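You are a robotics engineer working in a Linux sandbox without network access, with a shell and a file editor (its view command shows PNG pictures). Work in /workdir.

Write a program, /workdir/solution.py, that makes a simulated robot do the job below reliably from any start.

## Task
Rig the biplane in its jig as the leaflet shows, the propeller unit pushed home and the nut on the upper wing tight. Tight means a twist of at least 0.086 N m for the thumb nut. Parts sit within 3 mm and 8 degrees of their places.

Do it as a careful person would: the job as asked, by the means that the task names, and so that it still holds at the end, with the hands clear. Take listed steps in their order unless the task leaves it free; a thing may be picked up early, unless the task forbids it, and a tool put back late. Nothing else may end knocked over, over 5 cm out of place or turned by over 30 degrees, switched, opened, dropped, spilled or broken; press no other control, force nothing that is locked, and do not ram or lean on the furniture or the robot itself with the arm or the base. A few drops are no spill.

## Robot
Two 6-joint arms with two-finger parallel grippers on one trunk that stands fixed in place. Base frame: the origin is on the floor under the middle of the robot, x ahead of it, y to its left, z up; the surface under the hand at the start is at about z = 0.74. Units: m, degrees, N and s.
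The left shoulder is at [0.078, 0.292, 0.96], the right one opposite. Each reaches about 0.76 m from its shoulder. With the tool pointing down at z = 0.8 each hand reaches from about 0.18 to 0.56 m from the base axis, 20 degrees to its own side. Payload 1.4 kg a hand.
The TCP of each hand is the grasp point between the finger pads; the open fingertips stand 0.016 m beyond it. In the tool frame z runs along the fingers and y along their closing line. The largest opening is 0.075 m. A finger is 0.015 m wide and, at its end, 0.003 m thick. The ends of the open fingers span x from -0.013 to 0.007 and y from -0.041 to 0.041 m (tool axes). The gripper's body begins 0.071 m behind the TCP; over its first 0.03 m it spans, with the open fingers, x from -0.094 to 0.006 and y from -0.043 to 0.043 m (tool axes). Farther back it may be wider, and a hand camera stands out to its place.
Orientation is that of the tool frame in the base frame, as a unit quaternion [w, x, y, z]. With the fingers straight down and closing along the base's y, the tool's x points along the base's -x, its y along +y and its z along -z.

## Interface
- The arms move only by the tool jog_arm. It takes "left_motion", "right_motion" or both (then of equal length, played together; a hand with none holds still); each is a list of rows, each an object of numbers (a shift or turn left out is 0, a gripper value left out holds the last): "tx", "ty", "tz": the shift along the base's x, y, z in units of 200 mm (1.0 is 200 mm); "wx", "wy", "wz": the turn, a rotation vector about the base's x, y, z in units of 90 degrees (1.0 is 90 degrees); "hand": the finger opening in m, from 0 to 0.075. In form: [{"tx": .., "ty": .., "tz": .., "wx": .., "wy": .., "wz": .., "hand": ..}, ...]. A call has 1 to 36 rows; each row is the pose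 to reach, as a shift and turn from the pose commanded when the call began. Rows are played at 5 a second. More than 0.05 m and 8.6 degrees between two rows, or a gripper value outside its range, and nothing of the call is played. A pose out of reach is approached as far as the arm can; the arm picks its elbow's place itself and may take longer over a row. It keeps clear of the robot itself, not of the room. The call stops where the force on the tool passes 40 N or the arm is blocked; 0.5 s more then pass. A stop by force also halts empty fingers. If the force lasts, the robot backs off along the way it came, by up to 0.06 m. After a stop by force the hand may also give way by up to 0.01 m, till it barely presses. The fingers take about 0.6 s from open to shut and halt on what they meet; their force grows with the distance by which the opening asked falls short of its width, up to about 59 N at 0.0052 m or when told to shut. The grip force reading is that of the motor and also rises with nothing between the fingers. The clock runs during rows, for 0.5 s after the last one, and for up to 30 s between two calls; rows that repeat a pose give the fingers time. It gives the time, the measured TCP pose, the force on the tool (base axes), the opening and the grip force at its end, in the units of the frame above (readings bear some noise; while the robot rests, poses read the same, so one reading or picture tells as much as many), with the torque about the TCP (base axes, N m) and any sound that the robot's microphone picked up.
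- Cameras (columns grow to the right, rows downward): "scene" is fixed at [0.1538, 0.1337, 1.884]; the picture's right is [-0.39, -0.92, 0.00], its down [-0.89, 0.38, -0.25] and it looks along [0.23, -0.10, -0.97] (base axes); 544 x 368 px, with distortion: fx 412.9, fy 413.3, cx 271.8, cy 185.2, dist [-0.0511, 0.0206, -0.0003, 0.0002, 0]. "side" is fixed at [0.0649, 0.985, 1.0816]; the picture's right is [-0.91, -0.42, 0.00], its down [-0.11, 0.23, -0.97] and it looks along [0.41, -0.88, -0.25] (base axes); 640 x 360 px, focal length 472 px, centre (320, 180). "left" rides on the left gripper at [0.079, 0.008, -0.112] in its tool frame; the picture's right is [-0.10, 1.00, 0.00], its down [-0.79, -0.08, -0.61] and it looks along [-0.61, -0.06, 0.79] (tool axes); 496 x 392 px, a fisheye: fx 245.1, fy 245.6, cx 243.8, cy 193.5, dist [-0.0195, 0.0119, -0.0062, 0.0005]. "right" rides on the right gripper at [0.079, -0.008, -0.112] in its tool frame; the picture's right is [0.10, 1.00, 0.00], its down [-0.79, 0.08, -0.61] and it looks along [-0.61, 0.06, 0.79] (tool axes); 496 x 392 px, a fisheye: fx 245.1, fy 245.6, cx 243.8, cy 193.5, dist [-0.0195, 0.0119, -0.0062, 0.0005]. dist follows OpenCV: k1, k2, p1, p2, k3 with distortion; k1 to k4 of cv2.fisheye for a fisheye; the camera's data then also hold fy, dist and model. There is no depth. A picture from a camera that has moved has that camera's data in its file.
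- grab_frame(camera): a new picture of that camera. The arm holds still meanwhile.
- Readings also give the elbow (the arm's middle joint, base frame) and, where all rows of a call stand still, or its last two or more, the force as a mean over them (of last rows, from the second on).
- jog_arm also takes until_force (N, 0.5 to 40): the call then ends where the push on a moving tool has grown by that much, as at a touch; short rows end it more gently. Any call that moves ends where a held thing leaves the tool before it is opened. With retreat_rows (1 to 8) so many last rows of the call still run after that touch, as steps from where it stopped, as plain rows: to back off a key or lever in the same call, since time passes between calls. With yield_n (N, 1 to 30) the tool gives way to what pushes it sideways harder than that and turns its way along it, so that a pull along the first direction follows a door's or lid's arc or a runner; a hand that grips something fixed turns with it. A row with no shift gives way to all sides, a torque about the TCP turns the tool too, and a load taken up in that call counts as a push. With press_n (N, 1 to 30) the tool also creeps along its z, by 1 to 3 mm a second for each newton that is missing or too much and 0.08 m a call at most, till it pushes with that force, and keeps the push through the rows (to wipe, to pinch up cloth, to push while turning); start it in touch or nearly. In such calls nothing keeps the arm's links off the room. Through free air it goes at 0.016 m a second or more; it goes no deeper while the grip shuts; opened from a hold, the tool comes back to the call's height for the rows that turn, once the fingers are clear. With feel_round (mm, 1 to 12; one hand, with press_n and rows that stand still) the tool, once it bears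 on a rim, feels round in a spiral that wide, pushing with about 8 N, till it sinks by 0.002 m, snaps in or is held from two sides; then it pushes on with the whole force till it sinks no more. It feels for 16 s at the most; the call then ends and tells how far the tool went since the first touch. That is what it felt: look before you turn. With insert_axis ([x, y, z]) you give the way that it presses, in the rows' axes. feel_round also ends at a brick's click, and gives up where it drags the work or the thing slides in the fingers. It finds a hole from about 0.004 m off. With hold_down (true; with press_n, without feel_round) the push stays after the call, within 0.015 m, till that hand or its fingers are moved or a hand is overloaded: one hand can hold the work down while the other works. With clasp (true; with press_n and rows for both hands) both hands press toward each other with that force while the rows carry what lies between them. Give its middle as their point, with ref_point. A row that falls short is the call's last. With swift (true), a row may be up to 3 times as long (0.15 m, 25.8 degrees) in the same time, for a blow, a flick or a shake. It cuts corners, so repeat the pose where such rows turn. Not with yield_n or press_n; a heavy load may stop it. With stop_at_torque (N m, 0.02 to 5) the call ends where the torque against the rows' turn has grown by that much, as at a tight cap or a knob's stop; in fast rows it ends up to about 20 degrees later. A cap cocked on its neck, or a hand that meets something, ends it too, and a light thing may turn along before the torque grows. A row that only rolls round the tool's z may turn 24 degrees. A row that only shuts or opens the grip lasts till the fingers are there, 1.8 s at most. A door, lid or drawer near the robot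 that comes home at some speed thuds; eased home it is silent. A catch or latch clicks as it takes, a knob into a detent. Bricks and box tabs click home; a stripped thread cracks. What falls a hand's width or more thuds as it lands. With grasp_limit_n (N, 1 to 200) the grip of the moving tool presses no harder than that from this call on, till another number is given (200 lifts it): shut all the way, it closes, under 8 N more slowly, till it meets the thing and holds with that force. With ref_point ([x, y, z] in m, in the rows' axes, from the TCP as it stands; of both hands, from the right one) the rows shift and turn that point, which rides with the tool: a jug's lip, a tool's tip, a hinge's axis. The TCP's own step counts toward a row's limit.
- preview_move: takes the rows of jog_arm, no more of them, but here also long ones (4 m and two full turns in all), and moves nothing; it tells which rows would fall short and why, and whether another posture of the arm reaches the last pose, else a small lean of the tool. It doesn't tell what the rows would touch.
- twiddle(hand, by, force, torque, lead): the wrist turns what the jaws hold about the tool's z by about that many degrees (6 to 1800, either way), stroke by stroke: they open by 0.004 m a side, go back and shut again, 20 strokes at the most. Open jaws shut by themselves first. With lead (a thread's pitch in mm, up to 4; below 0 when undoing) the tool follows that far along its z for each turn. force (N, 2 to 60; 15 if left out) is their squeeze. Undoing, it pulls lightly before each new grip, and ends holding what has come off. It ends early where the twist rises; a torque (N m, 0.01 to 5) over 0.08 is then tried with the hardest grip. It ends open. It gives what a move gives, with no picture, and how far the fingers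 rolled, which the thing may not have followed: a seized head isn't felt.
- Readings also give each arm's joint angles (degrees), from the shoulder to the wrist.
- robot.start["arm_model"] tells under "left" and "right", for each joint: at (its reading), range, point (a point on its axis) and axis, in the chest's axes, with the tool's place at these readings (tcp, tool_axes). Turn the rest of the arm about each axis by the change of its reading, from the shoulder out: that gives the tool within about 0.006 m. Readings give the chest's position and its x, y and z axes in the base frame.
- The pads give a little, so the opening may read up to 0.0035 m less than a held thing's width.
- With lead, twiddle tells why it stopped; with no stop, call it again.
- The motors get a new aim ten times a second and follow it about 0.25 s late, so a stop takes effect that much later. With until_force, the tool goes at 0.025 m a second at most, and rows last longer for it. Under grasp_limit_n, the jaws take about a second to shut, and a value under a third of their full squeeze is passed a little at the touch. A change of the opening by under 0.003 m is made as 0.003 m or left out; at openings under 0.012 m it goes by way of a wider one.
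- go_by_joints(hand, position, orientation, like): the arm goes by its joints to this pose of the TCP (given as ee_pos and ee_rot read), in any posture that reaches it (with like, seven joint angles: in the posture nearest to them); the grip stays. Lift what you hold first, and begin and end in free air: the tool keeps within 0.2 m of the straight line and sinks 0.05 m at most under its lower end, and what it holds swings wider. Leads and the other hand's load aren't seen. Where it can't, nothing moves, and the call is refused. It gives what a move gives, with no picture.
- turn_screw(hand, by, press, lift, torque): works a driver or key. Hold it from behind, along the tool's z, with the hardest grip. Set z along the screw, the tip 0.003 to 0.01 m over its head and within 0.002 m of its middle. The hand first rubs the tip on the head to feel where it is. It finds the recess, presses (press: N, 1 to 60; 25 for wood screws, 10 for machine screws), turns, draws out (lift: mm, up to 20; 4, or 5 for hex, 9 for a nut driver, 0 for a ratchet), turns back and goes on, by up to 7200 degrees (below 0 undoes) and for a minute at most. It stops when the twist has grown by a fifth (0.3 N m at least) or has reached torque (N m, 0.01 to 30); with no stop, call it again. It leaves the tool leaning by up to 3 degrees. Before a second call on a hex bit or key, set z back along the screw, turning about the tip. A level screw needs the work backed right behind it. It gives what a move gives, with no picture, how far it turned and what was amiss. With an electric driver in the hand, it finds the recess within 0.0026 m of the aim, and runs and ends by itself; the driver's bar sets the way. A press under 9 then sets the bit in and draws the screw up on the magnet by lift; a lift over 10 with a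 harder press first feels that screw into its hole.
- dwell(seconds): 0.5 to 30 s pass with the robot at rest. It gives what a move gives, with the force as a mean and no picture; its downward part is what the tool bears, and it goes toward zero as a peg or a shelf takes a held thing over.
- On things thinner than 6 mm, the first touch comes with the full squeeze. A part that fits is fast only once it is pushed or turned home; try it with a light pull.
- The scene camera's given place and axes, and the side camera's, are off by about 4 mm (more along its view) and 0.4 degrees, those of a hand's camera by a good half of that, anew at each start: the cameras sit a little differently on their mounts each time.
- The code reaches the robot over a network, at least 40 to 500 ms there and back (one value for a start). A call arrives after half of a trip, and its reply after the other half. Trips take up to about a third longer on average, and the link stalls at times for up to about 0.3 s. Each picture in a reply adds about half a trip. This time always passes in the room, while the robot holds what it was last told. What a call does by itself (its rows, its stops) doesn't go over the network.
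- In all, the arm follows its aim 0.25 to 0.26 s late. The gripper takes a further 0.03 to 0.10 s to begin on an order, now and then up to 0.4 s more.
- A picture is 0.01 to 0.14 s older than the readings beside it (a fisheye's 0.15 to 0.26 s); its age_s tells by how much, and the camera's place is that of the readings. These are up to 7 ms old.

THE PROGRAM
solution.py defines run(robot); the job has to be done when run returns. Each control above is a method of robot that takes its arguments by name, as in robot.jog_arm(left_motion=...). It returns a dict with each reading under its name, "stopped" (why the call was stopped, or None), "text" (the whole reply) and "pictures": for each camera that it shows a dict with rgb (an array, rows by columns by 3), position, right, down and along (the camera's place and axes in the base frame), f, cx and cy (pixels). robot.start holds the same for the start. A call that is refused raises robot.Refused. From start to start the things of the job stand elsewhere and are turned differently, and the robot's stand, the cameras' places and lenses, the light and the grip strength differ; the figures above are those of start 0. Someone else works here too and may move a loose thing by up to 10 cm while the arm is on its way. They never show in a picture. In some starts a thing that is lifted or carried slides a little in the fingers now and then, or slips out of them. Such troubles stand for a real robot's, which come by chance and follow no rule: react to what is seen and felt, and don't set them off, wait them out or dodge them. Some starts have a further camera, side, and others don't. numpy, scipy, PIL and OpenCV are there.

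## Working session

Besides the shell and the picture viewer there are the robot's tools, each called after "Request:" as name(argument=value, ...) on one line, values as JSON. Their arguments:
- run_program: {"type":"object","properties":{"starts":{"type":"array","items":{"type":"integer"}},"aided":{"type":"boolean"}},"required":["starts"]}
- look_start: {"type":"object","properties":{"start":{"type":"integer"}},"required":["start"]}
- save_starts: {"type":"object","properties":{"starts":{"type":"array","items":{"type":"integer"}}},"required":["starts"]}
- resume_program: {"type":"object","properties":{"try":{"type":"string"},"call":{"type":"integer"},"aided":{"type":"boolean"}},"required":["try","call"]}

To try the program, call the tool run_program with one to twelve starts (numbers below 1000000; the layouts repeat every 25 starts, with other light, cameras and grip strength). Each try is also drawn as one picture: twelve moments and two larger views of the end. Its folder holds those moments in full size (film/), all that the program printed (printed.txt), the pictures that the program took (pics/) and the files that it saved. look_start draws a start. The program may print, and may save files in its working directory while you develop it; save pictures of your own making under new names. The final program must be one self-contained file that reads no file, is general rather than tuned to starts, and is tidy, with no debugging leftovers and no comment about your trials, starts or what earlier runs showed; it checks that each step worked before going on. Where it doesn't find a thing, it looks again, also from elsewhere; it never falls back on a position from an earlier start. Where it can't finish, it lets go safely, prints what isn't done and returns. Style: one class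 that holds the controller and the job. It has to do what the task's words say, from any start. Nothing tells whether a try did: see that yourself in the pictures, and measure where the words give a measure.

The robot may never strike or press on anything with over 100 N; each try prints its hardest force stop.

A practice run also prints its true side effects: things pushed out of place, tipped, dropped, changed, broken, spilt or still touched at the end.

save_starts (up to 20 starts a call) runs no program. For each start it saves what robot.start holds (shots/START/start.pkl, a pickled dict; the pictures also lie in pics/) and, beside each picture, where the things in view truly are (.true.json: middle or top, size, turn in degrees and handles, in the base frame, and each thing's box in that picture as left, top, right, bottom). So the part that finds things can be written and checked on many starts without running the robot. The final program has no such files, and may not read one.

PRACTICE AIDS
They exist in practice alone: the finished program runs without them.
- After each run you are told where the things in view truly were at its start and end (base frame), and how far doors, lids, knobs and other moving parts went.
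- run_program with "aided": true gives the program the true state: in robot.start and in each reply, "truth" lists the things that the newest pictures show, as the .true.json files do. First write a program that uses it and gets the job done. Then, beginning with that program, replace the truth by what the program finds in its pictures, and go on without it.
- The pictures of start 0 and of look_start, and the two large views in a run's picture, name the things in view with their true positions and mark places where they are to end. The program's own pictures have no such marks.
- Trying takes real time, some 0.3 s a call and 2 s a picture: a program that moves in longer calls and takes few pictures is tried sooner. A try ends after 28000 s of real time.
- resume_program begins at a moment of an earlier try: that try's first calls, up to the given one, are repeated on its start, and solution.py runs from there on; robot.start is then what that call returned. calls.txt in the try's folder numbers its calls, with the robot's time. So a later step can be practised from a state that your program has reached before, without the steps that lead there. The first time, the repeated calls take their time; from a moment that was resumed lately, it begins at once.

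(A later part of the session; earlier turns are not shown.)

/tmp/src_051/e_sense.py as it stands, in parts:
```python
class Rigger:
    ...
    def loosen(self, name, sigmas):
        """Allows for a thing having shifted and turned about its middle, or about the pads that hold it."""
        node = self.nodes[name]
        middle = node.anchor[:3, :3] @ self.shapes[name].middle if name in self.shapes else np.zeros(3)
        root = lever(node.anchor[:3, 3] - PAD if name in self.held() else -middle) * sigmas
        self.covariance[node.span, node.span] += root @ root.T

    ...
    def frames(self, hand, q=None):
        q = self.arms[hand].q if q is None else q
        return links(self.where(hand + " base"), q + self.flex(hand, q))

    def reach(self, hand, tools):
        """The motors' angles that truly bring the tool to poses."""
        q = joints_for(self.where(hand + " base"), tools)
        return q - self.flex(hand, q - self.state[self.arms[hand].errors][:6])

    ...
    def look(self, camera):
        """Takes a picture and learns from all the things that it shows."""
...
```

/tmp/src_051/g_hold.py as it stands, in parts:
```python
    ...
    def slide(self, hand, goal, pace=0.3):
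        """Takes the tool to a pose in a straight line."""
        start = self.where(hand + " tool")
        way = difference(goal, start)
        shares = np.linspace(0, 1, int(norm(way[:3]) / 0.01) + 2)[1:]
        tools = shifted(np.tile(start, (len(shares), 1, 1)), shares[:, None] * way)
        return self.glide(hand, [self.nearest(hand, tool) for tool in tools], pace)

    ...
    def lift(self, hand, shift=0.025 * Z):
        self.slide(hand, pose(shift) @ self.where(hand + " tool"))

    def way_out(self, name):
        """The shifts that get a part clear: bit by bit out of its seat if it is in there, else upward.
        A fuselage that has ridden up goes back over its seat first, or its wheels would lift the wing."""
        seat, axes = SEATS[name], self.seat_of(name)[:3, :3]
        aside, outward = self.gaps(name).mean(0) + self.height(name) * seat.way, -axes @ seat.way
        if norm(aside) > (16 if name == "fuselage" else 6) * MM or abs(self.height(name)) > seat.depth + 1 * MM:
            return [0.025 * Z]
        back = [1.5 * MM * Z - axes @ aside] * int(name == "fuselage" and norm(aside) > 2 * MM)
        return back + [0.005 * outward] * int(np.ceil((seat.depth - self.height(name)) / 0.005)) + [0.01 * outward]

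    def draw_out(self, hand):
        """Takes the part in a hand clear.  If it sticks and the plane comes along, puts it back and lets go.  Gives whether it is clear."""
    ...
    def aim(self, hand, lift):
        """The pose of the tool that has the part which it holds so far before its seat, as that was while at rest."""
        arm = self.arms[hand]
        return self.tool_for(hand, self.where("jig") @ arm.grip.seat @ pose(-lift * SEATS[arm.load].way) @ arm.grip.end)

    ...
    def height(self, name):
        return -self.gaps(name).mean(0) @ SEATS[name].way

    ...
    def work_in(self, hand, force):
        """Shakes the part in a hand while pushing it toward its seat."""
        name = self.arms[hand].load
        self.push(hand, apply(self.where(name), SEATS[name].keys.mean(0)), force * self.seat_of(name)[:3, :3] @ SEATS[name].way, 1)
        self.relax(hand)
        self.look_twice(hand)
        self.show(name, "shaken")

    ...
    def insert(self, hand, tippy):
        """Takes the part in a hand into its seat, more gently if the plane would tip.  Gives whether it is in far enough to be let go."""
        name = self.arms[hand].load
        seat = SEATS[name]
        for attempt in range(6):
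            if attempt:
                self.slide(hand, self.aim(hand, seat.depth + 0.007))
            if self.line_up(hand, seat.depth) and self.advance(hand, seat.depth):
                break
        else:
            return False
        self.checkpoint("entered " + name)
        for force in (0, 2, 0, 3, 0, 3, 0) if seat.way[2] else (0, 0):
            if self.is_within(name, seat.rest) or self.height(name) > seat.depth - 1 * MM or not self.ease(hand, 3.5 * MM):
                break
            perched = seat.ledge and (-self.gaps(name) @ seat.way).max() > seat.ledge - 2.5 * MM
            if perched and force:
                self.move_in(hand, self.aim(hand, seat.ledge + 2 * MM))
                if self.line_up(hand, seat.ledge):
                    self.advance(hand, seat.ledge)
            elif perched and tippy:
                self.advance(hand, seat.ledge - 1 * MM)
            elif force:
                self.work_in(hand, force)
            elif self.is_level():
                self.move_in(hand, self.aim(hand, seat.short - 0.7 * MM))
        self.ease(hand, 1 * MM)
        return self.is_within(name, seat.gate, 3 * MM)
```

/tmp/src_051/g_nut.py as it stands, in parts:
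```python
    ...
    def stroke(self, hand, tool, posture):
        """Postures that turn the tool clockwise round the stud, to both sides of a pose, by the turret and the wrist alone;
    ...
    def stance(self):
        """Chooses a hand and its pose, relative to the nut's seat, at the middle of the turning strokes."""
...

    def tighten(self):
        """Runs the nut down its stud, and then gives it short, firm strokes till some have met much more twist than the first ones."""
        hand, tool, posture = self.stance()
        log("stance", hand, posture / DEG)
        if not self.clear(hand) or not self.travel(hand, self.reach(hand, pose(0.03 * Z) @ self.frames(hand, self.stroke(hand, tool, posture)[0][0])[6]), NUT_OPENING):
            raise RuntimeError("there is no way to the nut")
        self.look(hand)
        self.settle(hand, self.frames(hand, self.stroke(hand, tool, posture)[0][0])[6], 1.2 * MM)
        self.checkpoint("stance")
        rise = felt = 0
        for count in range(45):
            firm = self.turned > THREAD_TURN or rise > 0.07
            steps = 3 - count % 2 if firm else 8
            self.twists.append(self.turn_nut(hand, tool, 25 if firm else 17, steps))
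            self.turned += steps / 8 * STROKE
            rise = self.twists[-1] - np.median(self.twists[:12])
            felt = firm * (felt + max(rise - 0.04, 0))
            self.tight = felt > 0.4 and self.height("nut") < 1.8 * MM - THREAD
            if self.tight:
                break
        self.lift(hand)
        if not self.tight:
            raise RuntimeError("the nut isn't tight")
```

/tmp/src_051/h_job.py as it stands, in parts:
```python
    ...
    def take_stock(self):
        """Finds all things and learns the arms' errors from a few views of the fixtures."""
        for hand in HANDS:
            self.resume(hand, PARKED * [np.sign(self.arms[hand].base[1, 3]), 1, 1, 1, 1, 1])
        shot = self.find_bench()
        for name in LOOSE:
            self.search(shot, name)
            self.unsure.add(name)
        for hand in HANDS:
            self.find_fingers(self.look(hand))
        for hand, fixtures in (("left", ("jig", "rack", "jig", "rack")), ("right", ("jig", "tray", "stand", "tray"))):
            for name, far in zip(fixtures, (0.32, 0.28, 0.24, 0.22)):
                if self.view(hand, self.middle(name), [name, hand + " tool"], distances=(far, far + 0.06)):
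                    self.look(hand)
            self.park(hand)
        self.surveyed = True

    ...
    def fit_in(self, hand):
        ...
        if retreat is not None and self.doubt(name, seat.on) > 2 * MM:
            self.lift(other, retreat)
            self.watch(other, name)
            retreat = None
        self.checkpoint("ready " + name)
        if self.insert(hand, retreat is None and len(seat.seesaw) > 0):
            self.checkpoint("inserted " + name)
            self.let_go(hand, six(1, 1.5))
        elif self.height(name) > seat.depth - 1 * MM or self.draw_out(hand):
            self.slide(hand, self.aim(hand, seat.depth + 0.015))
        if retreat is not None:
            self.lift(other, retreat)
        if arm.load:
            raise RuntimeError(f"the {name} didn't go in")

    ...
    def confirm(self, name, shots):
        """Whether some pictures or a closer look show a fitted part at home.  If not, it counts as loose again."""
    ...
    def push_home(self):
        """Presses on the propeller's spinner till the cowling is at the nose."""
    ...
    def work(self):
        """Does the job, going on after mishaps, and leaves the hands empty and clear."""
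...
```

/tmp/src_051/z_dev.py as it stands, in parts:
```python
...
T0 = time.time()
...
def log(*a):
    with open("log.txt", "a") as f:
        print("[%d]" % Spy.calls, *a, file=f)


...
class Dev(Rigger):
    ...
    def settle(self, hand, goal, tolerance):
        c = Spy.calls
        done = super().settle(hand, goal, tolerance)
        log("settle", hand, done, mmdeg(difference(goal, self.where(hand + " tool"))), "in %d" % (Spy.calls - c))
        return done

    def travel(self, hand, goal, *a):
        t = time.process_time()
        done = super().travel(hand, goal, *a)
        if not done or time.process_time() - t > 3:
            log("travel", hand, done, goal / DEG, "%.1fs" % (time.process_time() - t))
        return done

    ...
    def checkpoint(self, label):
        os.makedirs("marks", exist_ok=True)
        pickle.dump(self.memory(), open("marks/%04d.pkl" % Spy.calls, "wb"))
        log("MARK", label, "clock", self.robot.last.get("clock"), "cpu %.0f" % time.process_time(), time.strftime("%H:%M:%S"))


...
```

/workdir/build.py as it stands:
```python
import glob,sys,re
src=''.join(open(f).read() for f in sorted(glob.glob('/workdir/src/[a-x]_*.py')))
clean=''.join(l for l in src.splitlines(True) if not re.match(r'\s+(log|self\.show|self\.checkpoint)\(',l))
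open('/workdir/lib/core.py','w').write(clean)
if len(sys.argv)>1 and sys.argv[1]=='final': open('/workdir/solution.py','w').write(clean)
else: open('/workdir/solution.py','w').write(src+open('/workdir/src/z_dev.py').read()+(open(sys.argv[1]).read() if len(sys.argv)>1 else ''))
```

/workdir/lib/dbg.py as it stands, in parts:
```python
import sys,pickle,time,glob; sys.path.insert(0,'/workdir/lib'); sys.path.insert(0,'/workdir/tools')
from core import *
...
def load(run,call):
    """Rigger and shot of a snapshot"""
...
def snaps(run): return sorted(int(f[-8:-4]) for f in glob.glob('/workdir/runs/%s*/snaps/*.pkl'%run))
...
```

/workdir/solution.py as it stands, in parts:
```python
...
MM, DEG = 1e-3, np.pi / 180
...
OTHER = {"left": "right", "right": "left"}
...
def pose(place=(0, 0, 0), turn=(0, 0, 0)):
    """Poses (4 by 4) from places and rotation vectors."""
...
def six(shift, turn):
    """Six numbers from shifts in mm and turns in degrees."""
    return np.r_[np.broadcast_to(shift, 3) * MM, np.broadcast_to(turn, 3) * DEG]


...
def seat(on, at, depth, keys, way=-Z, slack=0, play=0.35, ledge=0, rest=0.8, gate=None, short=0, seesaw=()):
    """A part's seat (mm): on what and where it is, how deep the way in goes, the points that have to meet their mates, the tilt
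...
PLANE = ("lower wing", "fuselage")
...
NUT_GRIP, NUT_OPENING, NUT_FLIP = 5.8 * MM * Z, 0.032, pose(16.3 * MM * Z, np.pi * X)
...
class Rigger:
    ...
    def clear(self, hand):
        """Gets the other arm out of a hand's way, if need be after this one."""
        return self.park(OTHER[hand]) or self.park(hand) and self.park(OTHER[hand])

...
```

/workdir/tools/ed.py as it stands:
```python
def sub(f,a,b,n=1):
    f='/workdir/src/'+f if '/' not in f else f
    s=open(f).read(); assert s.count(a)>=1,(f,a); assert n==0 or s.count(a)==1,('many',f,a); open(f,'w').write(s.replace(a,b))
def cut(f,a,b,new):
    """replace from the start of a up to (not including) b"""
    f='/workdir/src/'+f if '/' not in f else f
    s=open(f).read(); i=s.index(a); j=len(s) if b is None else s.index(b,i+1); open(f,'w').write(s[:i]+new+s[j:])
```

```bash
cd /workdir; cat > /tmp/e.py <<'E'
import sys; sys.path.insert(0,'/workdir/tools')
from ed import *
cut('g_nut.py','    def tighten(self):','            firm = self.turned','''    def approach_nut(self, hand, tool, posture):
        """Brings the open jaws round the nut, to where a stroke begins."""
        if not self.clear(hand) or not self.travel(hand, self.reach(hand, pose(0.03 * Z) @ self.frames(hand, self.stroke(hand, tool, posture)[0][0])[6]), NUT_OPENING):
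            raise RuntimeError("there is no way to the nut")
        self.look(hand)
        self.settle(hand, self.frames(hand, self.stroke(hand, tool, posture)[0][0])[6], 1.2 * MM)
        self.checkpoint("stance")

    def tighten(self):
        """Runs the nut down its stud, and then gives it short, firm strokes till some have met much more twist than the first ones.
        If the strokes work the propeller loose, it is pushed home again in between."""
        hand, tool, posture = self.stance()
        log("stance", hand, posture / DEG)
        self.approach_nut(hand, tool, posture)
        rise = felt = pushes = 0
        for count in range(45):
            log("propeller out %.1f" % (self.height("propeller") / MM))
            if pushes < 3 and self.height("propeller") > (2.3 + 0.4 * pushes) * MM:
                pushes += 1
                self.lift(hand)
                if not self.confirm("propeller", [self.look(hand)]):
                    raise RuntimeError("the propeller has come out")
                self.push_home()
                self.approach_nut(hand, tool, posture)
''')
sub('g_hold.py','''            return [0.025 * Z]
        back =''','''            return [0.025 * Z]
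        if name == "nut":
            return [0.002 * outward] * 4 + [0.006 * outward]
        back =''')
sub('g_hold.py','''            self.look(hand)
            log("drawn"''','''            if len(shifts) > 1 and name == "nut":
                self.loosen(PLANE[1], six(0.7, 0.7))
                self.look(OTHER[hand])
            self.look(hand)
            log("drawn"''')
sub('g_hold.py','''        for attempt in range(6):
            if attempt:
                self.slide(hand, self.aim(hand, seat.depth + 0.007))''','''        for attempt in range(6):
            if attempt and name == "nut" and self.height(name) < seat.depth + 1 * MM and not self.draw_out(hand):
                return False
            if attempt:
                self.slide(hand, self.aim(hand, seat.depth + 0.007))''')
sub('h_job.py','''        elif self.height(name) > seat.depth - 1 * MM or self.draw_out(hand):''','''        elif arm.load and (self.height(name) > seat.depth - 1 * MM or self.draw_out(hand)):''')
E
python3 /tmp/e.py && cat > /tmp/trial.py <<'E'


class Trial(Dev):
    forced = 0

    def advance(self, hand, depth):
        done = super().advance(hand, depth)
        if self.arms[hand].load == "nut" and Trial.forced < 2 and done:
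            Trial.forced += 1
            self.work_in(hand, 1.5)
            log("FORCED RETRY")
            return False
        return done

    def turn_nut(self, *a):
        if time.time() - T0 > 15 * 60:
            raise TimeoutError("cap")
        return super().turn_nut(*a)

    def line_up(self, *a):
        if time.time() - T0 > 12 * 60:
            raise TimeoutError("cap")
        return super().line_up(*a)

    def trial(self, resumed):
        for arm in self.arms.values():
            if arm.load:
                arm.grip.tries = 2
        self.work()
E
sed -i 's/72 \* 60/17 * 60/' src/z_dev.py; python3 build.py /tmp/trial.py; python3 -m py_compile solution.py; echo "049_start718 626" > resume.txt; ls runs/049_start718/marks | tr '\n' ' '; grep -n "draw_out\|way_out" src/*.py | cut -c1-200; python3 - <<'E'
import sys; sys.path.insert(0,'/workdir/lib')
from dbg import *
import pickle
r,shot=load('049_start718','626') if '626' in map(str,snaps('049_start718')) else load('049_start718',str(max(int(x) for x in snaps('049_start718') if int(x)<=626)))
print(sorted(vars(r)))
E
sed -n '/def __init__(self, robot)/,/^$/p' src/e_sense.py | cut -c1-200
```

```text
0026.pkl 0079.pkl 0105.pkl 0108.pkl 0112.pkl 0132.pkl 0168.pkl 0172.pkl 0200.pkl 0219.pkl 0222.pkl 0227.pkl 0255.pkl 0289.pkl 0303.pkl 0313.pkl 0333.pkl 0350.pkl 0353.pkl 0376.pkl 0398.pkl 0418.pkl 0421.pkl 0425.pkl 0456.pkl 0473.pkl 0476.pkl 0481.pkl 0520.pkl 0543.pkl 0546.pkl 0551.pkl 0574.pkl 0594.pkl 0597.pkl 0601.pkl 0626.pkl 0649.pkl 0652.pkl 0656.pkl 0661.pkl 0820.pkl 0849.pkl src/g_hold.py:323:            return self.draw_out(hand)
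src/g_hold.py:493:    def way_out(self, name):
src/g_hold.py:505:    def draw_out(self, hand):
src/g_hold.py:508:        mouth, shifts = self.mouth(name), self.way_out(name)
src/g_hold.py:656:            if attempt and name == "nut" and self.height(name) < seat.depth + 1 * MM and not self.draw_out(hand):
src/h_job.py:170:        elif arm.load and (self.height(name) > seat.depth - 1 * MM or self.draw_out(hand)):
['arms', 'covariance', 'fitted', 'lenses', 'nodes', 'pieces', 'present', 'rng', 'robot', 'shapes', 'state', 'surveyed', 'tight', 'turned', 'twists', 'unsure']
    def __init__(self, robot):
        self.robot, self.rng = robot, np.random.default_rng(0)
        self.nodes, self.state, self.covariance = {}, np.zeros(0), np.zeros((0, 0))
        self.shapes = {name: build(entry[0]()) for name, entry in FIXTURES.items()}
        self.shapes.update({name: build(part.model(), 5) for name, part in PARTS.items()})
        self.pieces = [Bag(link=link, jaw=jaw, shape=build(solids, spacing)) for link, jaw, spacing, solids in robot_pieces()]
        self.present, self.fitted, self.unsure, self.arms = [], [], set(), {}
        self.surveyed, self.tight, self.turned, self.twists = False, False, 0, []
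        start = robot.start
        self.lenses = {camera: lens_of(start["pictures"][camera]) for camera in HANDS + ("scene",)}
        self.add_node("scene", None, camera_pose(start["pictures"]["scene"]), six((5, 5, 10), 0.5))
        for hand in HANDS:
            shoulder = np.add(start["chest position"], start["arm_model"][hand]["point"][0] * (X + Y))
            self.add_node(hand + " base", None, pose(shoulder), six(12, 1))
            errors = self.add_states(np.r_[np.array([1, 1.5, 1.5, 3, 3, 3, 0.01, 0.05, 0.1, 0.3, 0.4, 0.4]) * DEG, DRIFT])
            self.state[errors][6:12] = np.array([0, 0.05, 0.1, 0.6, 0.7, 0.5]) * DEG
            self.arms[hand] = Bag(base=pose(shoulder), errors=errors, q=None, command=None, width=OPEN, opening=OPEN, load=None,
                                  grip=None, friction=FRICTION.copy(), pulses=np.array([PULSE, PULSE]), offset=np.zeros(3))
            mount = inverse(self.read_pose(start, hand)) @ camera_pose(start["pictures"][hand])
            self.add_node(hand, hand + " tool", mount, six(1.8, 0.22))
        self.note(start)
        for name in self.shapes:
            self.add_node(name, None, pose(), six(1, 1))
```

Request:
resume_program(try="049_start718", call=626)

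```text
start 718: the program ran to its end; ended at 1142 s after 6 calls; force stops 0; side effects: biplane nut is still touched; picture: runs/052_start718/film.png
truly, at the start (base frame, m): lower wing middle [0.345, 0.42, 0.76], turned -90.0 degrees; upper wing middle [0.427, 0.42, 0.757], turned -90.0 degrees; tailplane middle [0.507, 0.42, 0.756], turned -90.0 degrees; fuselage middle [0.408, 0.111, 0.78], turned -63.0 degrees; wing strut middle [0.487, -0.214, 0.775], turned -90.0 degrees; wing strut middle [0.487, -0.25, 0.775], turned -90.0 degrees; wing pylon middle [0.662, -0.315, 0.751], turned -169.0 degrees; tail fin middle [0.492, -0.286, 0.77], turned -90.0 degrees; propeller unit middle [0.361, -0.25, 0.771], turned -90.0 degrees; thumb nut middle [0.606, -0.061, 0.746], turned -63.0 degrees; mailing box lid flap middle [0.25, -0.431, 0.741], turned to 0.0 degrees (shut 90.0, open 0.0); mailing box lid middle [0.25, -0.523, 0.741], turned to 0.0 degrees (shut 90.0, open 0.0); mailing box right lid wing middle [0.359, -0.52, 0.741], turned to 0.0 degrees (shut 90.0, open 0.0); mailing box left lid wing middle [0.141, -0.52, 0.741], turned to 0.0 degrees (shut 90.0, open 0.0); mailing box back wall middle [0.25, -0.62, 0.741], turned to -0.0 degrees (shut 90.0, open 0.0); mailing box right back ear middle [0.369, -0.62, 0.741], turned to 0.0 degrees (shut 90.0, open 0.0)
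truly, at the end (base frame, m): lower wing middle [0.415, 0.115, 0.79], turned -90.0 degrees; upper wing middle [0.41, 0.115, 0.841], turned -90.0 degrees; tailplane middle [0.53, 0.115, 0.814], turned -90.0 degrees; fuselage middle [0.453, 0.115, 0.802], turned -90.0 degrees; wing strut middle [0.412, 0.211, 0.815], turned -90.0 degrees; wing strut middle [0.412, 0.019, 0.815], turned -89.0 degrees; wing pylon middle [0.411, 0.115, 0.828], turned -90.0 degrees; tail fin middle [0.534, 0.115, 0.829], turned -90.0 degrees; propeller unit middle [0.345, 0.115, 0.8], turned -90.0 degrees; thumb nut middle [0.4, 0.115, 0.87], turned -58.0 degrees; biplane leaflet middle [0.659, 0.21, 0.885], turned -87.0 degrees; pendant lamp rocker middle [0.733, 0.387, 1.193], turned to 7.0 degrees (shut -7.0, open 7.0)
truly, parts that move: mailing box lid flap turns from 90 (shut) to 0 (open) degrees: 0 at the start, 0 to 0 on the way, 0 at the end; mailing box lid turns from 90 (shut) to 0 (open) degrees: 0 at the start, 0 to 0 on the way, 0 at the end; mailing box right lid wing turns from 90 (shut) to 0 (open) degrees: 0 at the start, 0 to 0 on the way, 0 at the end; mailing box left lid wing turns from 90 (shut) to 0 (open) degrees: 0 at the start, 0 to 0 on the way, 0 at the end; mailing box back wall turns from 90 (shut) to 0 (open) degrees: -0 at the start, -0 to -0 on the way, -0 at the end; mailing box right back ear turns from 90 (shut) to 0 (open) degrees: 0 at the start, 0 to 0 on the way, 0 at the end; mailing box left back ear turns from 90 (shut) to 0 (open) degrees: 0 at the start, 0 to 0 on the way, 0 at the end; pendant lamp rocker turns from -7 (shut) to 7 (open) degrees: 7 at the start, 7 to 7 on the way, 7 at the end
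^^^^^^^
  File "solution.py", line 2775, in line_up
    raise TimeoutError("cap")
TimeoutError: cap
```

```bash
cd /workdir; cat runs/052_start718/log.txt | cut -c1-200 | head -30; grep -n "T0" solution.py
```

```text
[0] env {'OPENBLAS_NUM_THREADS': '1', 'OMP_NUM_THREADS': '1'} 1
[629] look right q 0.68 jig 59/0.66 LW 31/0.50 tai 45/0.61 fin 23/0.79 RS 6/0.73 UW 87/0.82 fus 109/0.60 pro 73/0.71 pyl 3/0.51 nut 24/0.49
[631] look right q 0.67 jig 59/0.68 LW 31/0.50 tai 46/0.59 fin 23/0.82 LS 3/0.40 RS 6/0.77 UW 87/0.79 fus 109/0.61 pro 73/0.71 pyl 3/0.31 nut 24/0.56
[632] look left q 0.76 jig 55/0.74 tai 29/0.75 fin 26/0.74 LS 6/0.79 UW 81/0.84 fus 99/0.66 pro 38/0.74 nut 14/0.62
[632] MARK ready nut clock 1141.4 cpu 3 06:37:43
[632] Traceback (most recent call last):
  File "solution.py", line 2749, in run
    r.work() if not hasattr(r, "trial") else r.trial(resumed)
                                             ~~~~~~~^^^^^^^^^
  File "solution.py", line 2782, in trial
    self.work()
    ~~~~~~~~~^^
  File "solution.py", line 2539, in work
    self.carry_on(bool(troubles))
    ~~~~~~~~~~~~~^^^^^^^^^^^^^^^^
  File "solution.py", line 2525, in carry_on
    self.mount(name)
    ~~~~~~~~~~^^^^^^
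  File "solution.py", line 2456, in mount
    self.fit_in(hand)
    ~~~~~~~~~~~^^^^^^
  File "solution.py", line 2443, in fit_in
    if self.insert(hand, retreat is None and len(seat.seesaw) > 0):
       ~~~~~~~~~~~^^^^^^^^^^^^^^^^^^^^^^^^^^^^^^^^^^^^^^^^^^^^^^^^
  File "solution.py", line 2156, in insert
    if self.line_up(hand, seat.depth) and self.advance(hand, seat.depth):
       ~~~~~~~~~~~~^^^^^^^^^^^^^^^^^^
  File "solution.py", line 2775, in line_up
    raise TimeoutError("cap")
TimeoutError: cap
2575:T0 = time.time()
2603:            if time.time() - T0 > 17 * 60:
2769:        if time.time() - T0 > 15 * 60:
2774:        if time.time() - T0 > 12 * 60:
```

```bash
cd /workdir; python3 - <<'E'
import re,time,calendar
end=calendar.timegm((time.gmtime().tm_year,12,25,6,57,0))
print(end-time.time())
s=open('/tmp/trial.py').read()
s=s.replace("time.time() - T0 > 15 * 60","False").replace("time.time() - T0 > 12 * 60","False")
open('/tmp/trial.py','w').write(s)
s=open('src/z_dev.py').read()
s=s.replace("time.time() - T0 > 17 * 60","time.time() > %d"%end)
open('src/z_dev.py','w').write(s)
E
python3 build.py /tmp/trial.py; python3 -m py_compile solution.py; grep -n "time.time()" solution.py; cat resume.txt
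```

```text
1071.9915099143982
2575:T0 = time.time()
2603:            if time.time() > 1798181820:
049_start718 626
```

Request:
resume_program(try="049_start718", call=626)

```text
start 718: the program ran to its end; ended at 1671 s after 212 calls; force stops 0; side effects: none; picture: runs/053_start718/film.png
truly, at the start (base frame, m): lower wing middle [0.345, 0.42, 0.76], turned -90.0 degrees; upper wing middle [0.427, 0.42, 0.757], turned -90.0 degrees; tailplane middle [0.507, 0.42, 0.756], turned -90.0 degrees; fuselage middle [0.408, 0.111, 0.78], turned -63.0 degrees; wing strut middle [0.487, -0.214, 0.775], turned -90.0 degrees; wing strut middle [0.487, -0.25, 0.775], turned -90.0 degrees; wing pylon middle [0.662, -0.315, 0.751], turned -169.0 degrees; tail fin middle [0.492, -0.286, 0.77], turned -90.0 degrees; propeller unit middle [0.361, -0.25, 0.771], turned -90.0 degrees; thumb nut middle [0.606, -0.061, 0.746], turned -63.0 degrees; mailing box lid flap middle [0.25, -0.431, 0.741], turned to 0.0 degrees (shut 90.0, open 0.0); mailing box lid middle [0.25, -0.523, 0.741], turned to 0.0 degrees (shut 90.0, open 0.0); mailing box right lid wing middle [0.359, -0.52, 0.741], turned to 0.0 degrees (shut 90.0, open 0.0); mailing box left lid wing middle [0.141, -0.52, 0.741], turned to 0.0 degrees (shut 90.0, open 0.0); mailing box back wall middle [0.25, -0.62, 0.741], turned to -0.0 degrees (shut 90.0, open 0.0); mailing box right back ear middle [0.369, -0.62, 0.741], turned to 0.0 degrees (shut 90.0, open 0.0)
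truly, at the end (base frame, m): lower wing middle [0.415, 0.116, 0.79], turned -90.0 degrees; upper wing middle [0.412, 0.115, 0.841], turned -90.0 degrees; tailplane middle [0.531, 0.115, 0.814], turned -91.0 degrees; fuselage middle [0.454, 0.115, 0.802], turned -91.0 degrees; wing strut middle [0.413, 0.211, 0.815], turned -90.0 degrees; wing strut middle [0.413, 0.02, 0.815], turned -90.0 degrees; wing pylon middle [0.411, 0.116, 0.828], turned -91.0 degrees; tail fin middle [0.536, 0.115, 0.829], turned -90.0 degrees; propeller unit middle [0.347, 0.117, 0.8], turned -91.0 degrees; thumb nut middle [0.403, 0.116, 0.849], turned -137.0 degrees; mailing box lid flap middle [0.25, -0.431, 0.741], turned to 0.0 degrees (shut 90.0, open 0.0); mailing box left lid wing middle [0.141, -0.52, 0.741], turned to 0.0 degrees (shut 90.0, open 0.0); mailing box lid middle [0.25, -0.523, 0.741], turned to 0.0 degrees (shut 90.0, open 0.0); mailing box right lid wing middle [0.359, -0.52, 0.741], turned to 0.0 degrees (shut 90.0, open 0.0); mailing box left back ear middle [0.131, -0.621, 0.741], turned to 0.0 degrees (shut 90.0, open 0.0); mailing box back wall middle [0.25, -0.62, 0.741], turned to -0.0 degrees (shut 90.0, open 0.0)
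truly, parts that move: mailing box lid flap turns from 90 (shut) to 0 (open) degrees: 0 at the start, 0 to 0 on the way, 0 at the end; mailing box lid turns from 90 (shut) to 0 (open) degrees: 0 at the start, 0 to 0 on the way, 0 at the end; mailing box right lid wing turns from 90 (shut) to 0 (open) degrees: 0 at the start, 0 to 0 on the way, 0 at the end; mailing box left lid wing turns from 90 (shut) to 0 (open) degrees: 0 at the start, 0 to 0 on the way, 0 at the end; mailing box back wall turns from 90 (shut) to 0 (open) degrees: -0 at the start, -0 to -0 on the way, -0 at the end; mailing box right back ear turns from 90 (shut) to 0 (open) degrees: 0 at the start, 0 to 0 on the way, 0 at the end; pendant lamp rocker turns from -7 (shut) to 7 (open) degrees: 7 at the start, 7 to 7 on the way, 7 at the end; mailing box left back ear turns from 90 (shut) to 0 (open) degrees: 0 at the start, 0 to 0 on the way, 0 at the end
```

```bash
cd /workdir; grep -v "look \|nudge\|elbow crept\|settle" runs/053_start718/log.txt | cut -c1-165
```

```text
[0] env {'OPENBLAS_NUM_THREADS': '1', 'OMP_NUM_THREADS': '1'} 1
[632] MARK ready nut clock 1141.4 cpu 2 06:39:41
[634]     miss 2.45 gaps [ 0.1  -0.05 15.89] rot [-0.51 -0.45 -0.07] doubt 0.41
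[635]   swing lead 2.21 [ 0.12  0.43  0.03 -0.1  -0.12  0.04] sunk 3.87
[636]   swing lead 2.51 [ 0.12  0.42  0.09 -0.13 -0.12  0.03] sunk 4.15
[637]   swing lead 2.81 [ 0.03  0.8   0.08 -0.13 -0.09 -0.04] sunk 7.46
[640]     miss 2.51 gaps [-0.62 -1.01  9.51] rot [-1.07  0.02 -0.03] doubt 0.40
[643]     miss 0.69 gaps [ 0.73  0.5  10.41] rot [-0.7  -0.19  0.  ] doubt 0.39
[646]     miss 0.41 gaps [ 1.32  1.41 10.93] rot [-0.5  -0.28 -0.12] doubt 0.39
[647]   swing lead 2.22 [ 0.02  0.72  0.04  0.02 -0.   -0.  ] sunk 6.74
[648]   swing lead 2.52 [ 0.03  0.73  0.04  0.01 -0.01  0.07] sunk 6.83
[649]   swing lead 2.82 [ 0.01  0.79  0.01  0.   -0.01  0.06] sunk 7.16
[650]   swing lead 3.12 [ 0.03  1.11  0.02 -0.01 -0.01 -0.01] sunk 10.01
[653]     swung gaps [0.32 0.07 1.9 ] rot [-1.18  0.43 -0.01] doubt 0.38
[657]     shaken gaps [-0.02 -0.1  -0.4 ] rot [-1.09  0.43  0.5 ] doubt 0.38
[657] FORCED RETRY
[660] drawn nut [-0.  0.  2.] mouth [ 0.16 -0.12  1.53] level True
[662] reseat fuselage 0.66 0.64 [-0.09 -0.31  0.67 -0.02  0.04  0.08]
[663] drawn nut [-0.    0.01  4.  ] mouth [-0.03 -0.57  1.53] level True
[665] reseat fuselage 0.66 0.66 [-0.1  -0.09  1.69  0.07 -0.01  0.04]
[665] reseat propeller 0.48 0.70 [-0.34  0.53 -0.09 -0.33  0.53 -0.11]
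[666] refit lower wing 0.35 -> 0.47 [-0.75 -0.53 -1.49  0.62  0.26 -0.31]
[666] reseat fuselage 0.60 0.60 [0.03 0.64 2.93 0.28 0.37 0.53]
[666] drawn nut [-0.01  0.01  6.  ] mouth [ 0.06 -0.84  3.23] level False
[670] reseat fuselage 0.62 0.62 [-0.16 -0.23  1.23 -0.02 -0.07 -0.06]
[671]     confirm nut gaps [ 0.17  0.09 -0.3 ] rot [-0.32  0.47  0.58] doubt 0.42
[671] MARK fitted nut clock 1182.0 cpu 11 06:40:59
[671] stance left [-28.04  28.36   4.75  47.46   1.31 -14.8 ]
[676] MARK stance clock 1200.4 cpu 13 06:41:12
[676] propeller out 1.0
[679] stroke 17 twist 0.064 width 18.8 nut [ 0.25  0.03 -0.37] tip [-0.5  -0.4  -0.77]
[681] propeller out 1.1
[686] stroke 17 twist 0.038 width 18.5 nut [ 0.23 -0.08 -0.58] tip [ 0.37 -1.09 -0.82]
[688] propeller out 1.1
[692] stroke 17 twist 0.055 width 19.2 nut [ 0.24  0.   -0.67] tip [-0.18  0.51 -0.87]
[694] propeller out 1.1
[698] stroke 17 twist 0.036 width 18.1 nut [ 0.18 -0.02 -1.02] tip [-0.14 -1.4  -1.17]
[700] propeller out 1.1
[704] stroke 17 twist 0.068 width 19.1 nut [ 0.13 -0.01 -1.22] tip [-0.33 -0.49 -1.07]
[706] propeller out 1.2
[711] stroke 17 twist 0.101 width 18.5 nut [ 0.14 -0.09 -1.46] tip [-0.23 -1.55 -1.02]
[713] propeller out 1.2
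[718] stroke 17 twist 0.034 width 18.8 nut [ 0.22 -0.02 -1.6 ] tip [-0.29 -1.82 -0.98]
[720] propeller out 1.3
[723] stroke 17 twist 0.089 width 19.0 nut [ 0.16 -0.01 -1.94] tip [-0.32 -0.78 -0.91]
[725] propeller out 1.4
[729] stroke 17 twist 0.090 width 18.2 nut [ 0.26  0.1  -2.1 ] tip [-0.34 -0.52 -1.32]
[731] propeller out 1.2
[735] stroke 17 twist 0.091 width 19.1 nut [ 0.39  0.09 -2.2 ] tip [-0.54 -0.43 -0.92]
[737] propeller out 1.2
[741] stroke 17 twist 0.081 width 18.4 nut [ 0.5   0.11 -2.41] tip [-0.08 -0.52 -1.06]
[743] propeller out 1.2
[747] stroke 17 twist 0.057 width 19.0 nut [ 0.58  0.1  -2.73] tip [-0.68 -0.56 -0.96]
[749] propeller out 1.2
[752] stroke 17 twist 0.018 width 19.0 nut [ 0.62  0.07 -2.99] tip [-1.38  0.63 -1.09]
[754] propeller out 1.2
[758] stroke 17 twist 0.089 width 18.2 nut [ 0.71  0.1  -3.22] tip [-0.44 -0.28 -0.96]
[760] propeller out 1.2
[763] stroke 17 twist 0.048 width 19.2 nut [ 0.63  0.14 -3.46] tip [-0.72 -0.07 -1.18]
[765] propeller out 1.3
[769] stroke 17 twist 0.065 width 18.2 nut [ 0.72  0.09 -3.62] tip [-0.63 -0.71 -1.23]
[771] propeller out 1.3
[775] stroke 17 twist 0.083 width 19.0 nut [ 0.57  0.16 -3.96] tip [-0.8  -1.54 -1.51]
[777] propeller out 1.3
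[781] stroke 17 twist 0.065 width 19.0 nut [ 0.61  0.06 -4.21] tip [-1.   -0.69 -1.4 ]
[783] propeller out 1.4
[787] stroke 17 twist 0.064 width 18.2 nut [ 0.54  0.   -4.37] tip [-0.25 -0.84 -1.52]
[789] propeller out 1.5
[793] stroke 17 twist 0.112 width 19.2 nut [ 0.61  0.02 -4.54] tip [-0.73 -0.86 -1.67]
[795] propeller out 1.5
[799] stroke 25 twist 0.264 width 18.2 nut [ 0.7   0.03 -4.69] tip [-1.03 -0.71 -1.25]
[801] propeller out 1.6
[805] stroke 25 twist 0.217 width 19.0 nut [ 0.8   0.11 -4.84] tip [ 0.71 -0.65 -1.63]
[807] propeller out 1.7
[810] stroke 25 twist 0.349 width 19.0 nut [ 0.9   0.18 -4.94] tip [ 0.57 -0.34 -1.3 ]
[813] MARK tight clock 1592.3 cpu 22 06:50:20
[821]     confirm propeller gaps [-2.   -0.2   0.03 -1.56 -0.21  0.16] rot [ 0.55 -3.05 -2.1 ] doubt 0.25
[821]     confirm fin gaps [ 0.17 -0.24 -0.59  0.16 -0.25 -0.92] rot [-0.26  1.58 -0.03] doubt 0.34
[821]     confirm lower wing gaps [-0.34  0.41  0.11  0.15  0.41  0.09] rot [-0.01 -0.42 -0.26] doubt 0.34
[825] press left 1 [0.01 0.01 0.  ] [  -6.11   27.24   62.3   -21.12  -46.23 -103.39]
[837] inspect propeller True [-58.16   1.62  60.22  -1.56  -2.23  -0.29] doubt 1.1
[838] MARK end clock 1670.7 cpu 28 06:51:24
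```

```bash
cd /workdir; cat > /tmp/trial.py <<'E'


class Trial(Dev):
    strokes, fake = 0, False

    def height(self, name):
        if name == "propeller" and Trial.fake:
            return 3 * MM
        return super().height(name)

    def lift(self, *a):
        Trial.fake = False
        return super().lift(*a)

    def turn_nut(self, *a):
        twist = super().turn_nut(*a)
        Trial.strokes += 1
        Trial.fake = Trial.strokes == 1
        if Trial.strokes == 2:
            raise TimeoutError("enough")
        return twist

    def trial(self, resumed):
        for arm in self.arms.values():
            if arm.load:
                arm.grip.tries = 2
        self.work()
E
sed -i 's/1798181820/1798182000/' src/z_dev.py; python3 build.py /tmp/trial.py; python3 -m py_compile solution.py; date -u -d @1798182000
```

```text
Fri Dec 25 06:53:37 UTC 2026
```

Request:
resume_program(try="049_start718", call=626)

```text
start 718: the program ran to its end; ended at 1268 s after 69 calls; force stops 0; side effects: none; picture: runs/054_start718/film.png
truly, at the start (base frame, m): lower wing middle [0.345, 0.42, 0.76], turned -90.0 degrees; upper wing middle [0.427, 0.42, 0.757], turned -90.0 degrees; tailplane middle [0.507, 0.42, 0.756], turned -90.0 degrees; fuselage middle [0.408, 0.111, 0.78], turned -63.0 degrees; wing strut middle [0.487, -0.214, 0.775], turned -90.0 degrees; wing strut middle [0.487, -0.25, 0.775], turned -90.0 degrees; wing pylon middle [0.662, -0.315, 0.751], turned -169.0 degrees; tail fin middle [0.492, -0.286, 0.77], turned -90.0 degrees; propeller unit middle [0.361, -0.25, 0.771], turned -90.0 degrees; thumb nut middle [0.606, -0.061, 0.746], turned -63.0 degrees; mailing box lid flap middle [0.25, -0.431, 0.741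], turned to 0.0 degrees (shut 90.0, open 0.0); mailing box lid middle [0.25, -0.523, 0.741], turned to 0.0 degrees (shut 90.0, open 0.0); mailing box right lid wing middle [0.359, -0.52, 0.741], turned to 0.0 degrees (shut 90.0, open 0.0); mailing box left lid wing middle [0.141, -0.52, 0.741], turned to 0.0 degrees (shut 90.0, open 0.0); mailing box back wall middle [0.25, -0.62, 0.741], turned to -0.0 degrees (shut 90.0, open 0.0); mailing box right back ear middle [0.369, -0.62, 0.741], turned to 0.0 degrees (shut 90.0, open 0.0)
truly, at the end (base frame, m): lower wing middle [0.415, 0.116, 0.79], turned -90.0 degrees; upper wing middle [0.411, 0.116, 0.841], turned -90.0 degrees; tailplane middle [0.531, 0.115, 0.814], turned -91.0 degrees; fuselage middle [0.453, 0.115, 0.802], turned -91.0 degrees; wing strut middle [0.413, 0.212, 0.815], turned -90.0 degrees; wing strut middle [0.413, 0.02, 0.815], turned -89.0 degrees; wing pylon middle [0.411, 0.116, 0.828], turned -91.0 degrees; tail fin middle [0.535, 0.114, 0.829], turned -91.0 degrees; propeller unit middle [0.346, 0.117, 0.8], turned -91.0 degrees; thumb nut middle [0.402, 0.116, 0.853], turned 82.0 degrees; biplane leaflet middle [0.659, 0.21, 0.885], turned -87.0 degrees; mailing box lid flap middle [0.25, -0.431, 0.741], turned to 0.0 degrees (shut 90.0, open 0.0); mailing box left lid wing middle [0.141, -0.52, 0.741], turned to 0.0 degrees (shut 90.0, open 0.0); mailing box lid middle [0.25, -0.523, 0.741], turned to 0.0 degrees (shut 90.0, open 0.0); mailing box right lid wing middle [0.359, -0.52, 0.741], turned to 0.0 degrees (shut 90.0, open 0.0); mailing box left back ear middle [0.131, -0.621, 0.741], turned to 0.0 degrees (shut 90.0, open 0.0)
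truly, parts that move: mailing box lid flap turns from 90 (shut) to 0 (open) degrees: 0 at the start, 0 to 0 on the way, 0 at the end; mailing box lid turns from 90 (shut) to 0 (open) degrees: 0 at the start, 0 to 0 on the way, 0 at the end; mailing box right lid wing turns from 90 (shut) to 0 (open) degrees: 0 at the start, 0 to 0 on the way, 0 at the end; mailing box left lid wing turns from 90 (shut) to 0 (open) degrees: 0 at the start, 0 to 0 on the way, 0 at the end; mailing box back wall turns from 90 (shut) to 0 (open) degrees: -0 at the start, -0 to -0 on the way, -0 at the end; mailing box right back ear turns from 90 (shut) to 0 (open) degrees: 0 at the start, 0 to 0 on the way, 0 at the end; pendant lamp rocker turns from -7 (shut) to 7 (open) degrees: 7 at the start, 7 to 7 on the way, 7 at the end; mailing box left back ear turns from 90 (shut) to 0 (open) degrees: 0 at the start, 0 to 0 on the way, 0 at the end

  File "solution.py", line 2773, in turn_nut
    raise TimeoutError("enough")
TimeoutError: enough
```

```bash
cd /workdir; rm -f resume.txt; python3 build.py final; python3 -m py_compile solution.py; python3 tools/lint.py solution.py; diff /tmp/sol_051.py solution.py; grep -v "look \|nudge\|elbow crept\|swing lead" runs/054_start718/log.txt | cut -c1-165 | head -50
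```

```text
unused local outline in prism
unused local u in ring
unused local v in ring
unused local r in ring
unused local u in oblong
unused local v in oblong
unused local du in oblong
unused local dv in oblong
unused local half in propeller
unused local hub in propeller
unused local thick in propeller
unused local pitch in propeller
unused local k in finger
unused local paint in build
unused local axis in build
unused local keep in subset
unused local other in joined
unused local spacing in outline
unused local torques in friction
unused local frames in arm_bodies
unused local half in arm_bodies
unused local expected in evidence
unused local seen in evidence
unused local usual in evidence
unused local usable in evidence
unused local without in terrain
unused local skins in apart
unused local target in doubts_from
unused local count in varied
unused local order in varied
unused local grips in skins
unused local terrain in stopovers
unused local early in plan
unused globals ['run']
unused methods []
classes ['Rigger'] lines 2539 longest 168
1989a1990,1991
>         if name == "nut":
>             return [0.002 * outward] * 4 + [0.006 * outward]
2000a2003,2005
>             if len(shifts) > 1 and name == "nut":
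>                 self.loosen(PLANE[1], six(0.7, 0.7))
>                 self.look(OTHER[hand])
2133a2139,2140
>             if attempt and name == "nut" and self.height(name) < seat.depth + 1 * MM and not self.draw_out(hand):
>                 return False
2217,2219c2224,2225
<     def tighten(self):
<         """Runs the nut down its stud, and then gives it short, firm strokes till some have met much more twist than the first ones."""
<         hand, tool, posture = self.stance()
---
>     def approach_nut(self, hand, tool, posture):
>         """Brings the open jaws round the nut, to where a stroke begins."""
2224c2230,2236
<         rise = felt = 0
---
> 
>     def tighten(self):
>         """Runs the nut down its stud, and then gives it short, firm strokes till some have met much more twist than the first ones.
>         If the strokes work the propeller loose, it is pushed home again in between."""
>         hand, tool, posture = self.stance()
>         self.approach_nut(hand, tool, posture)
>         rise = felt = pushes = 0
2225a2238,2244
>             if pushes < 3 and self.height("propeller") > (2.3 + 0.4 * pushes) * MM:
>                 pushes += 1
>                 self.lift(hand)
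>                 if not self.confirm("propeller", [self.look(hand)]):
>                     raise RuntimeError("the propeller has come out")
>                 self.push_home()
>                 self.approach_nut(hand, tool, posture)
2406c2425
<         elif self.height(name) > seat.depth - 1 * MM or self.draw_out(hand):
---
>         elif arm.load and (self.height(name) > seat.depth - 1 * MM or self.draw_out(hand)):
[0] env {'OPENBLAS_NUM_THREADS': '1', 'OMP_NUM_THREADS': '1'} 1
[632] MARK ready nut clock 1141.6 cpu 3 06:54:07
[634]     miss 2.64 gaps [-0.19 -0.19 15.43] rot [-0.24 -0.22 -0.08] doubt 0.41
[640]     miss 2.59 gaps [-0.75 -0.93  9.83] rot [-0.67  0.23 -0.02] doubt 0.40
[643]     miss 0.29 gaps [ 1.33  1.09 11.06] rot [-0.25 -0.21  0.17] doubt 0.39
[650]     swung gaps [ 0.2  -0.41  1.42] rot [-1.1   0.51  0.25] doubt 0.39
[650] MARK entered nut clock 1157.5 cpu 6 06:54:33
[653]     lowered gaps [ 0.06 -0.08 -0.33] rot [-0.27  0.08  0.28] doubt 0.38
[653] MARK inserted nut clock 1160.3 cpu 7 06:54:41
[657]     confirm nut gaps [ 0.1   0.08 -0.53] rot [-0.02 -0.14  0.29] doubt 0.41
[657] MARK fitted nut clock 1164.7 cpu 7 06:54:47
[657] stance left [-28.14  28.41   4.63  47.63   1.39 -14.75]
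[662] settle left True [-0.17  0.05  0.06 -0.18  0.04 -0.07] in 1
[662] MARK stance clock 1182.9 cpu 9 06:55:01
[662] propeller out 1.4
[665] stroke 17 twist 0.034 width 18.7 nut [ 0.29  0.16 -0.44] tip [-0.21 -0.29 -1.49]
[667] propeller out 3.0
[669]     confirm propeller gaps [-1.39 -0.3  -0.23 -1.43 -0.31 -0.26] rot [-0.16 -2.82  0.17] doubt 0.29
[672] press left 2 [ 0.01 -0.03  0.  ] [-55.02  43.31   8.33  55.83  25.86  34.19]
[675] settle left True [-0.03  0.48 -0.08  0.74 -0.66 -0.68] in 2
[678] settle left True [ 0.03  0.28  0.25  0.26 -0.04 -0.36] in 2
[686] inspect propeller True [-58.46   0.4   59.89  -0.28  -2.36   0.8 ] doubt 1.2
[690] settle left True [ 0.61 -0.24  0.89  0.03  0.02 -0.12] in 1
[690] MARK stance clock 1250.7 cpu 13 06:56:23
[693] stroke 17 twist 0.049 width 18.8 nut [ 0.34 -0.02 -0.4 ] tip [-1.29  0.14 -2.65]
[695] Traceback (most recent call last):
  File "solution.py", line 2749, in run
    r.work() if not hasattr(r, "trial") else r.trial(resumed)
                                             ~~~~~~~^^^^^^^^^
  File "solution.py", line 2780, in trial
    self.work()
    ~~~~~~~~~^^
  File "solution.py", line 2539, in work
    self.carry_on(bool(troubles))
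    ~~~~~~~~~~~~~^^^^^^^^^^^^^^^^
  File "solution.py", line 2527, in carry_on
    self.tighten()
    ~~~~~~~~~~~~^^
  File "solution.py", line 2266, in tighten
    self.twists.append(self.turn_nut(hand, tool, 25 if firm else 17, steps))
                       ~~~~~~~~~~~~~^^^^^^^^^^^^^^^^^^^^^^^^^^^^^^^^^^^^^^^
  File "solution.py", line 2773, in turn_nut
    raise TimeoutError("enough")
TimeoutError: enough

[695] MARK end clock 1267.6 cpu 14 06:56:50
```

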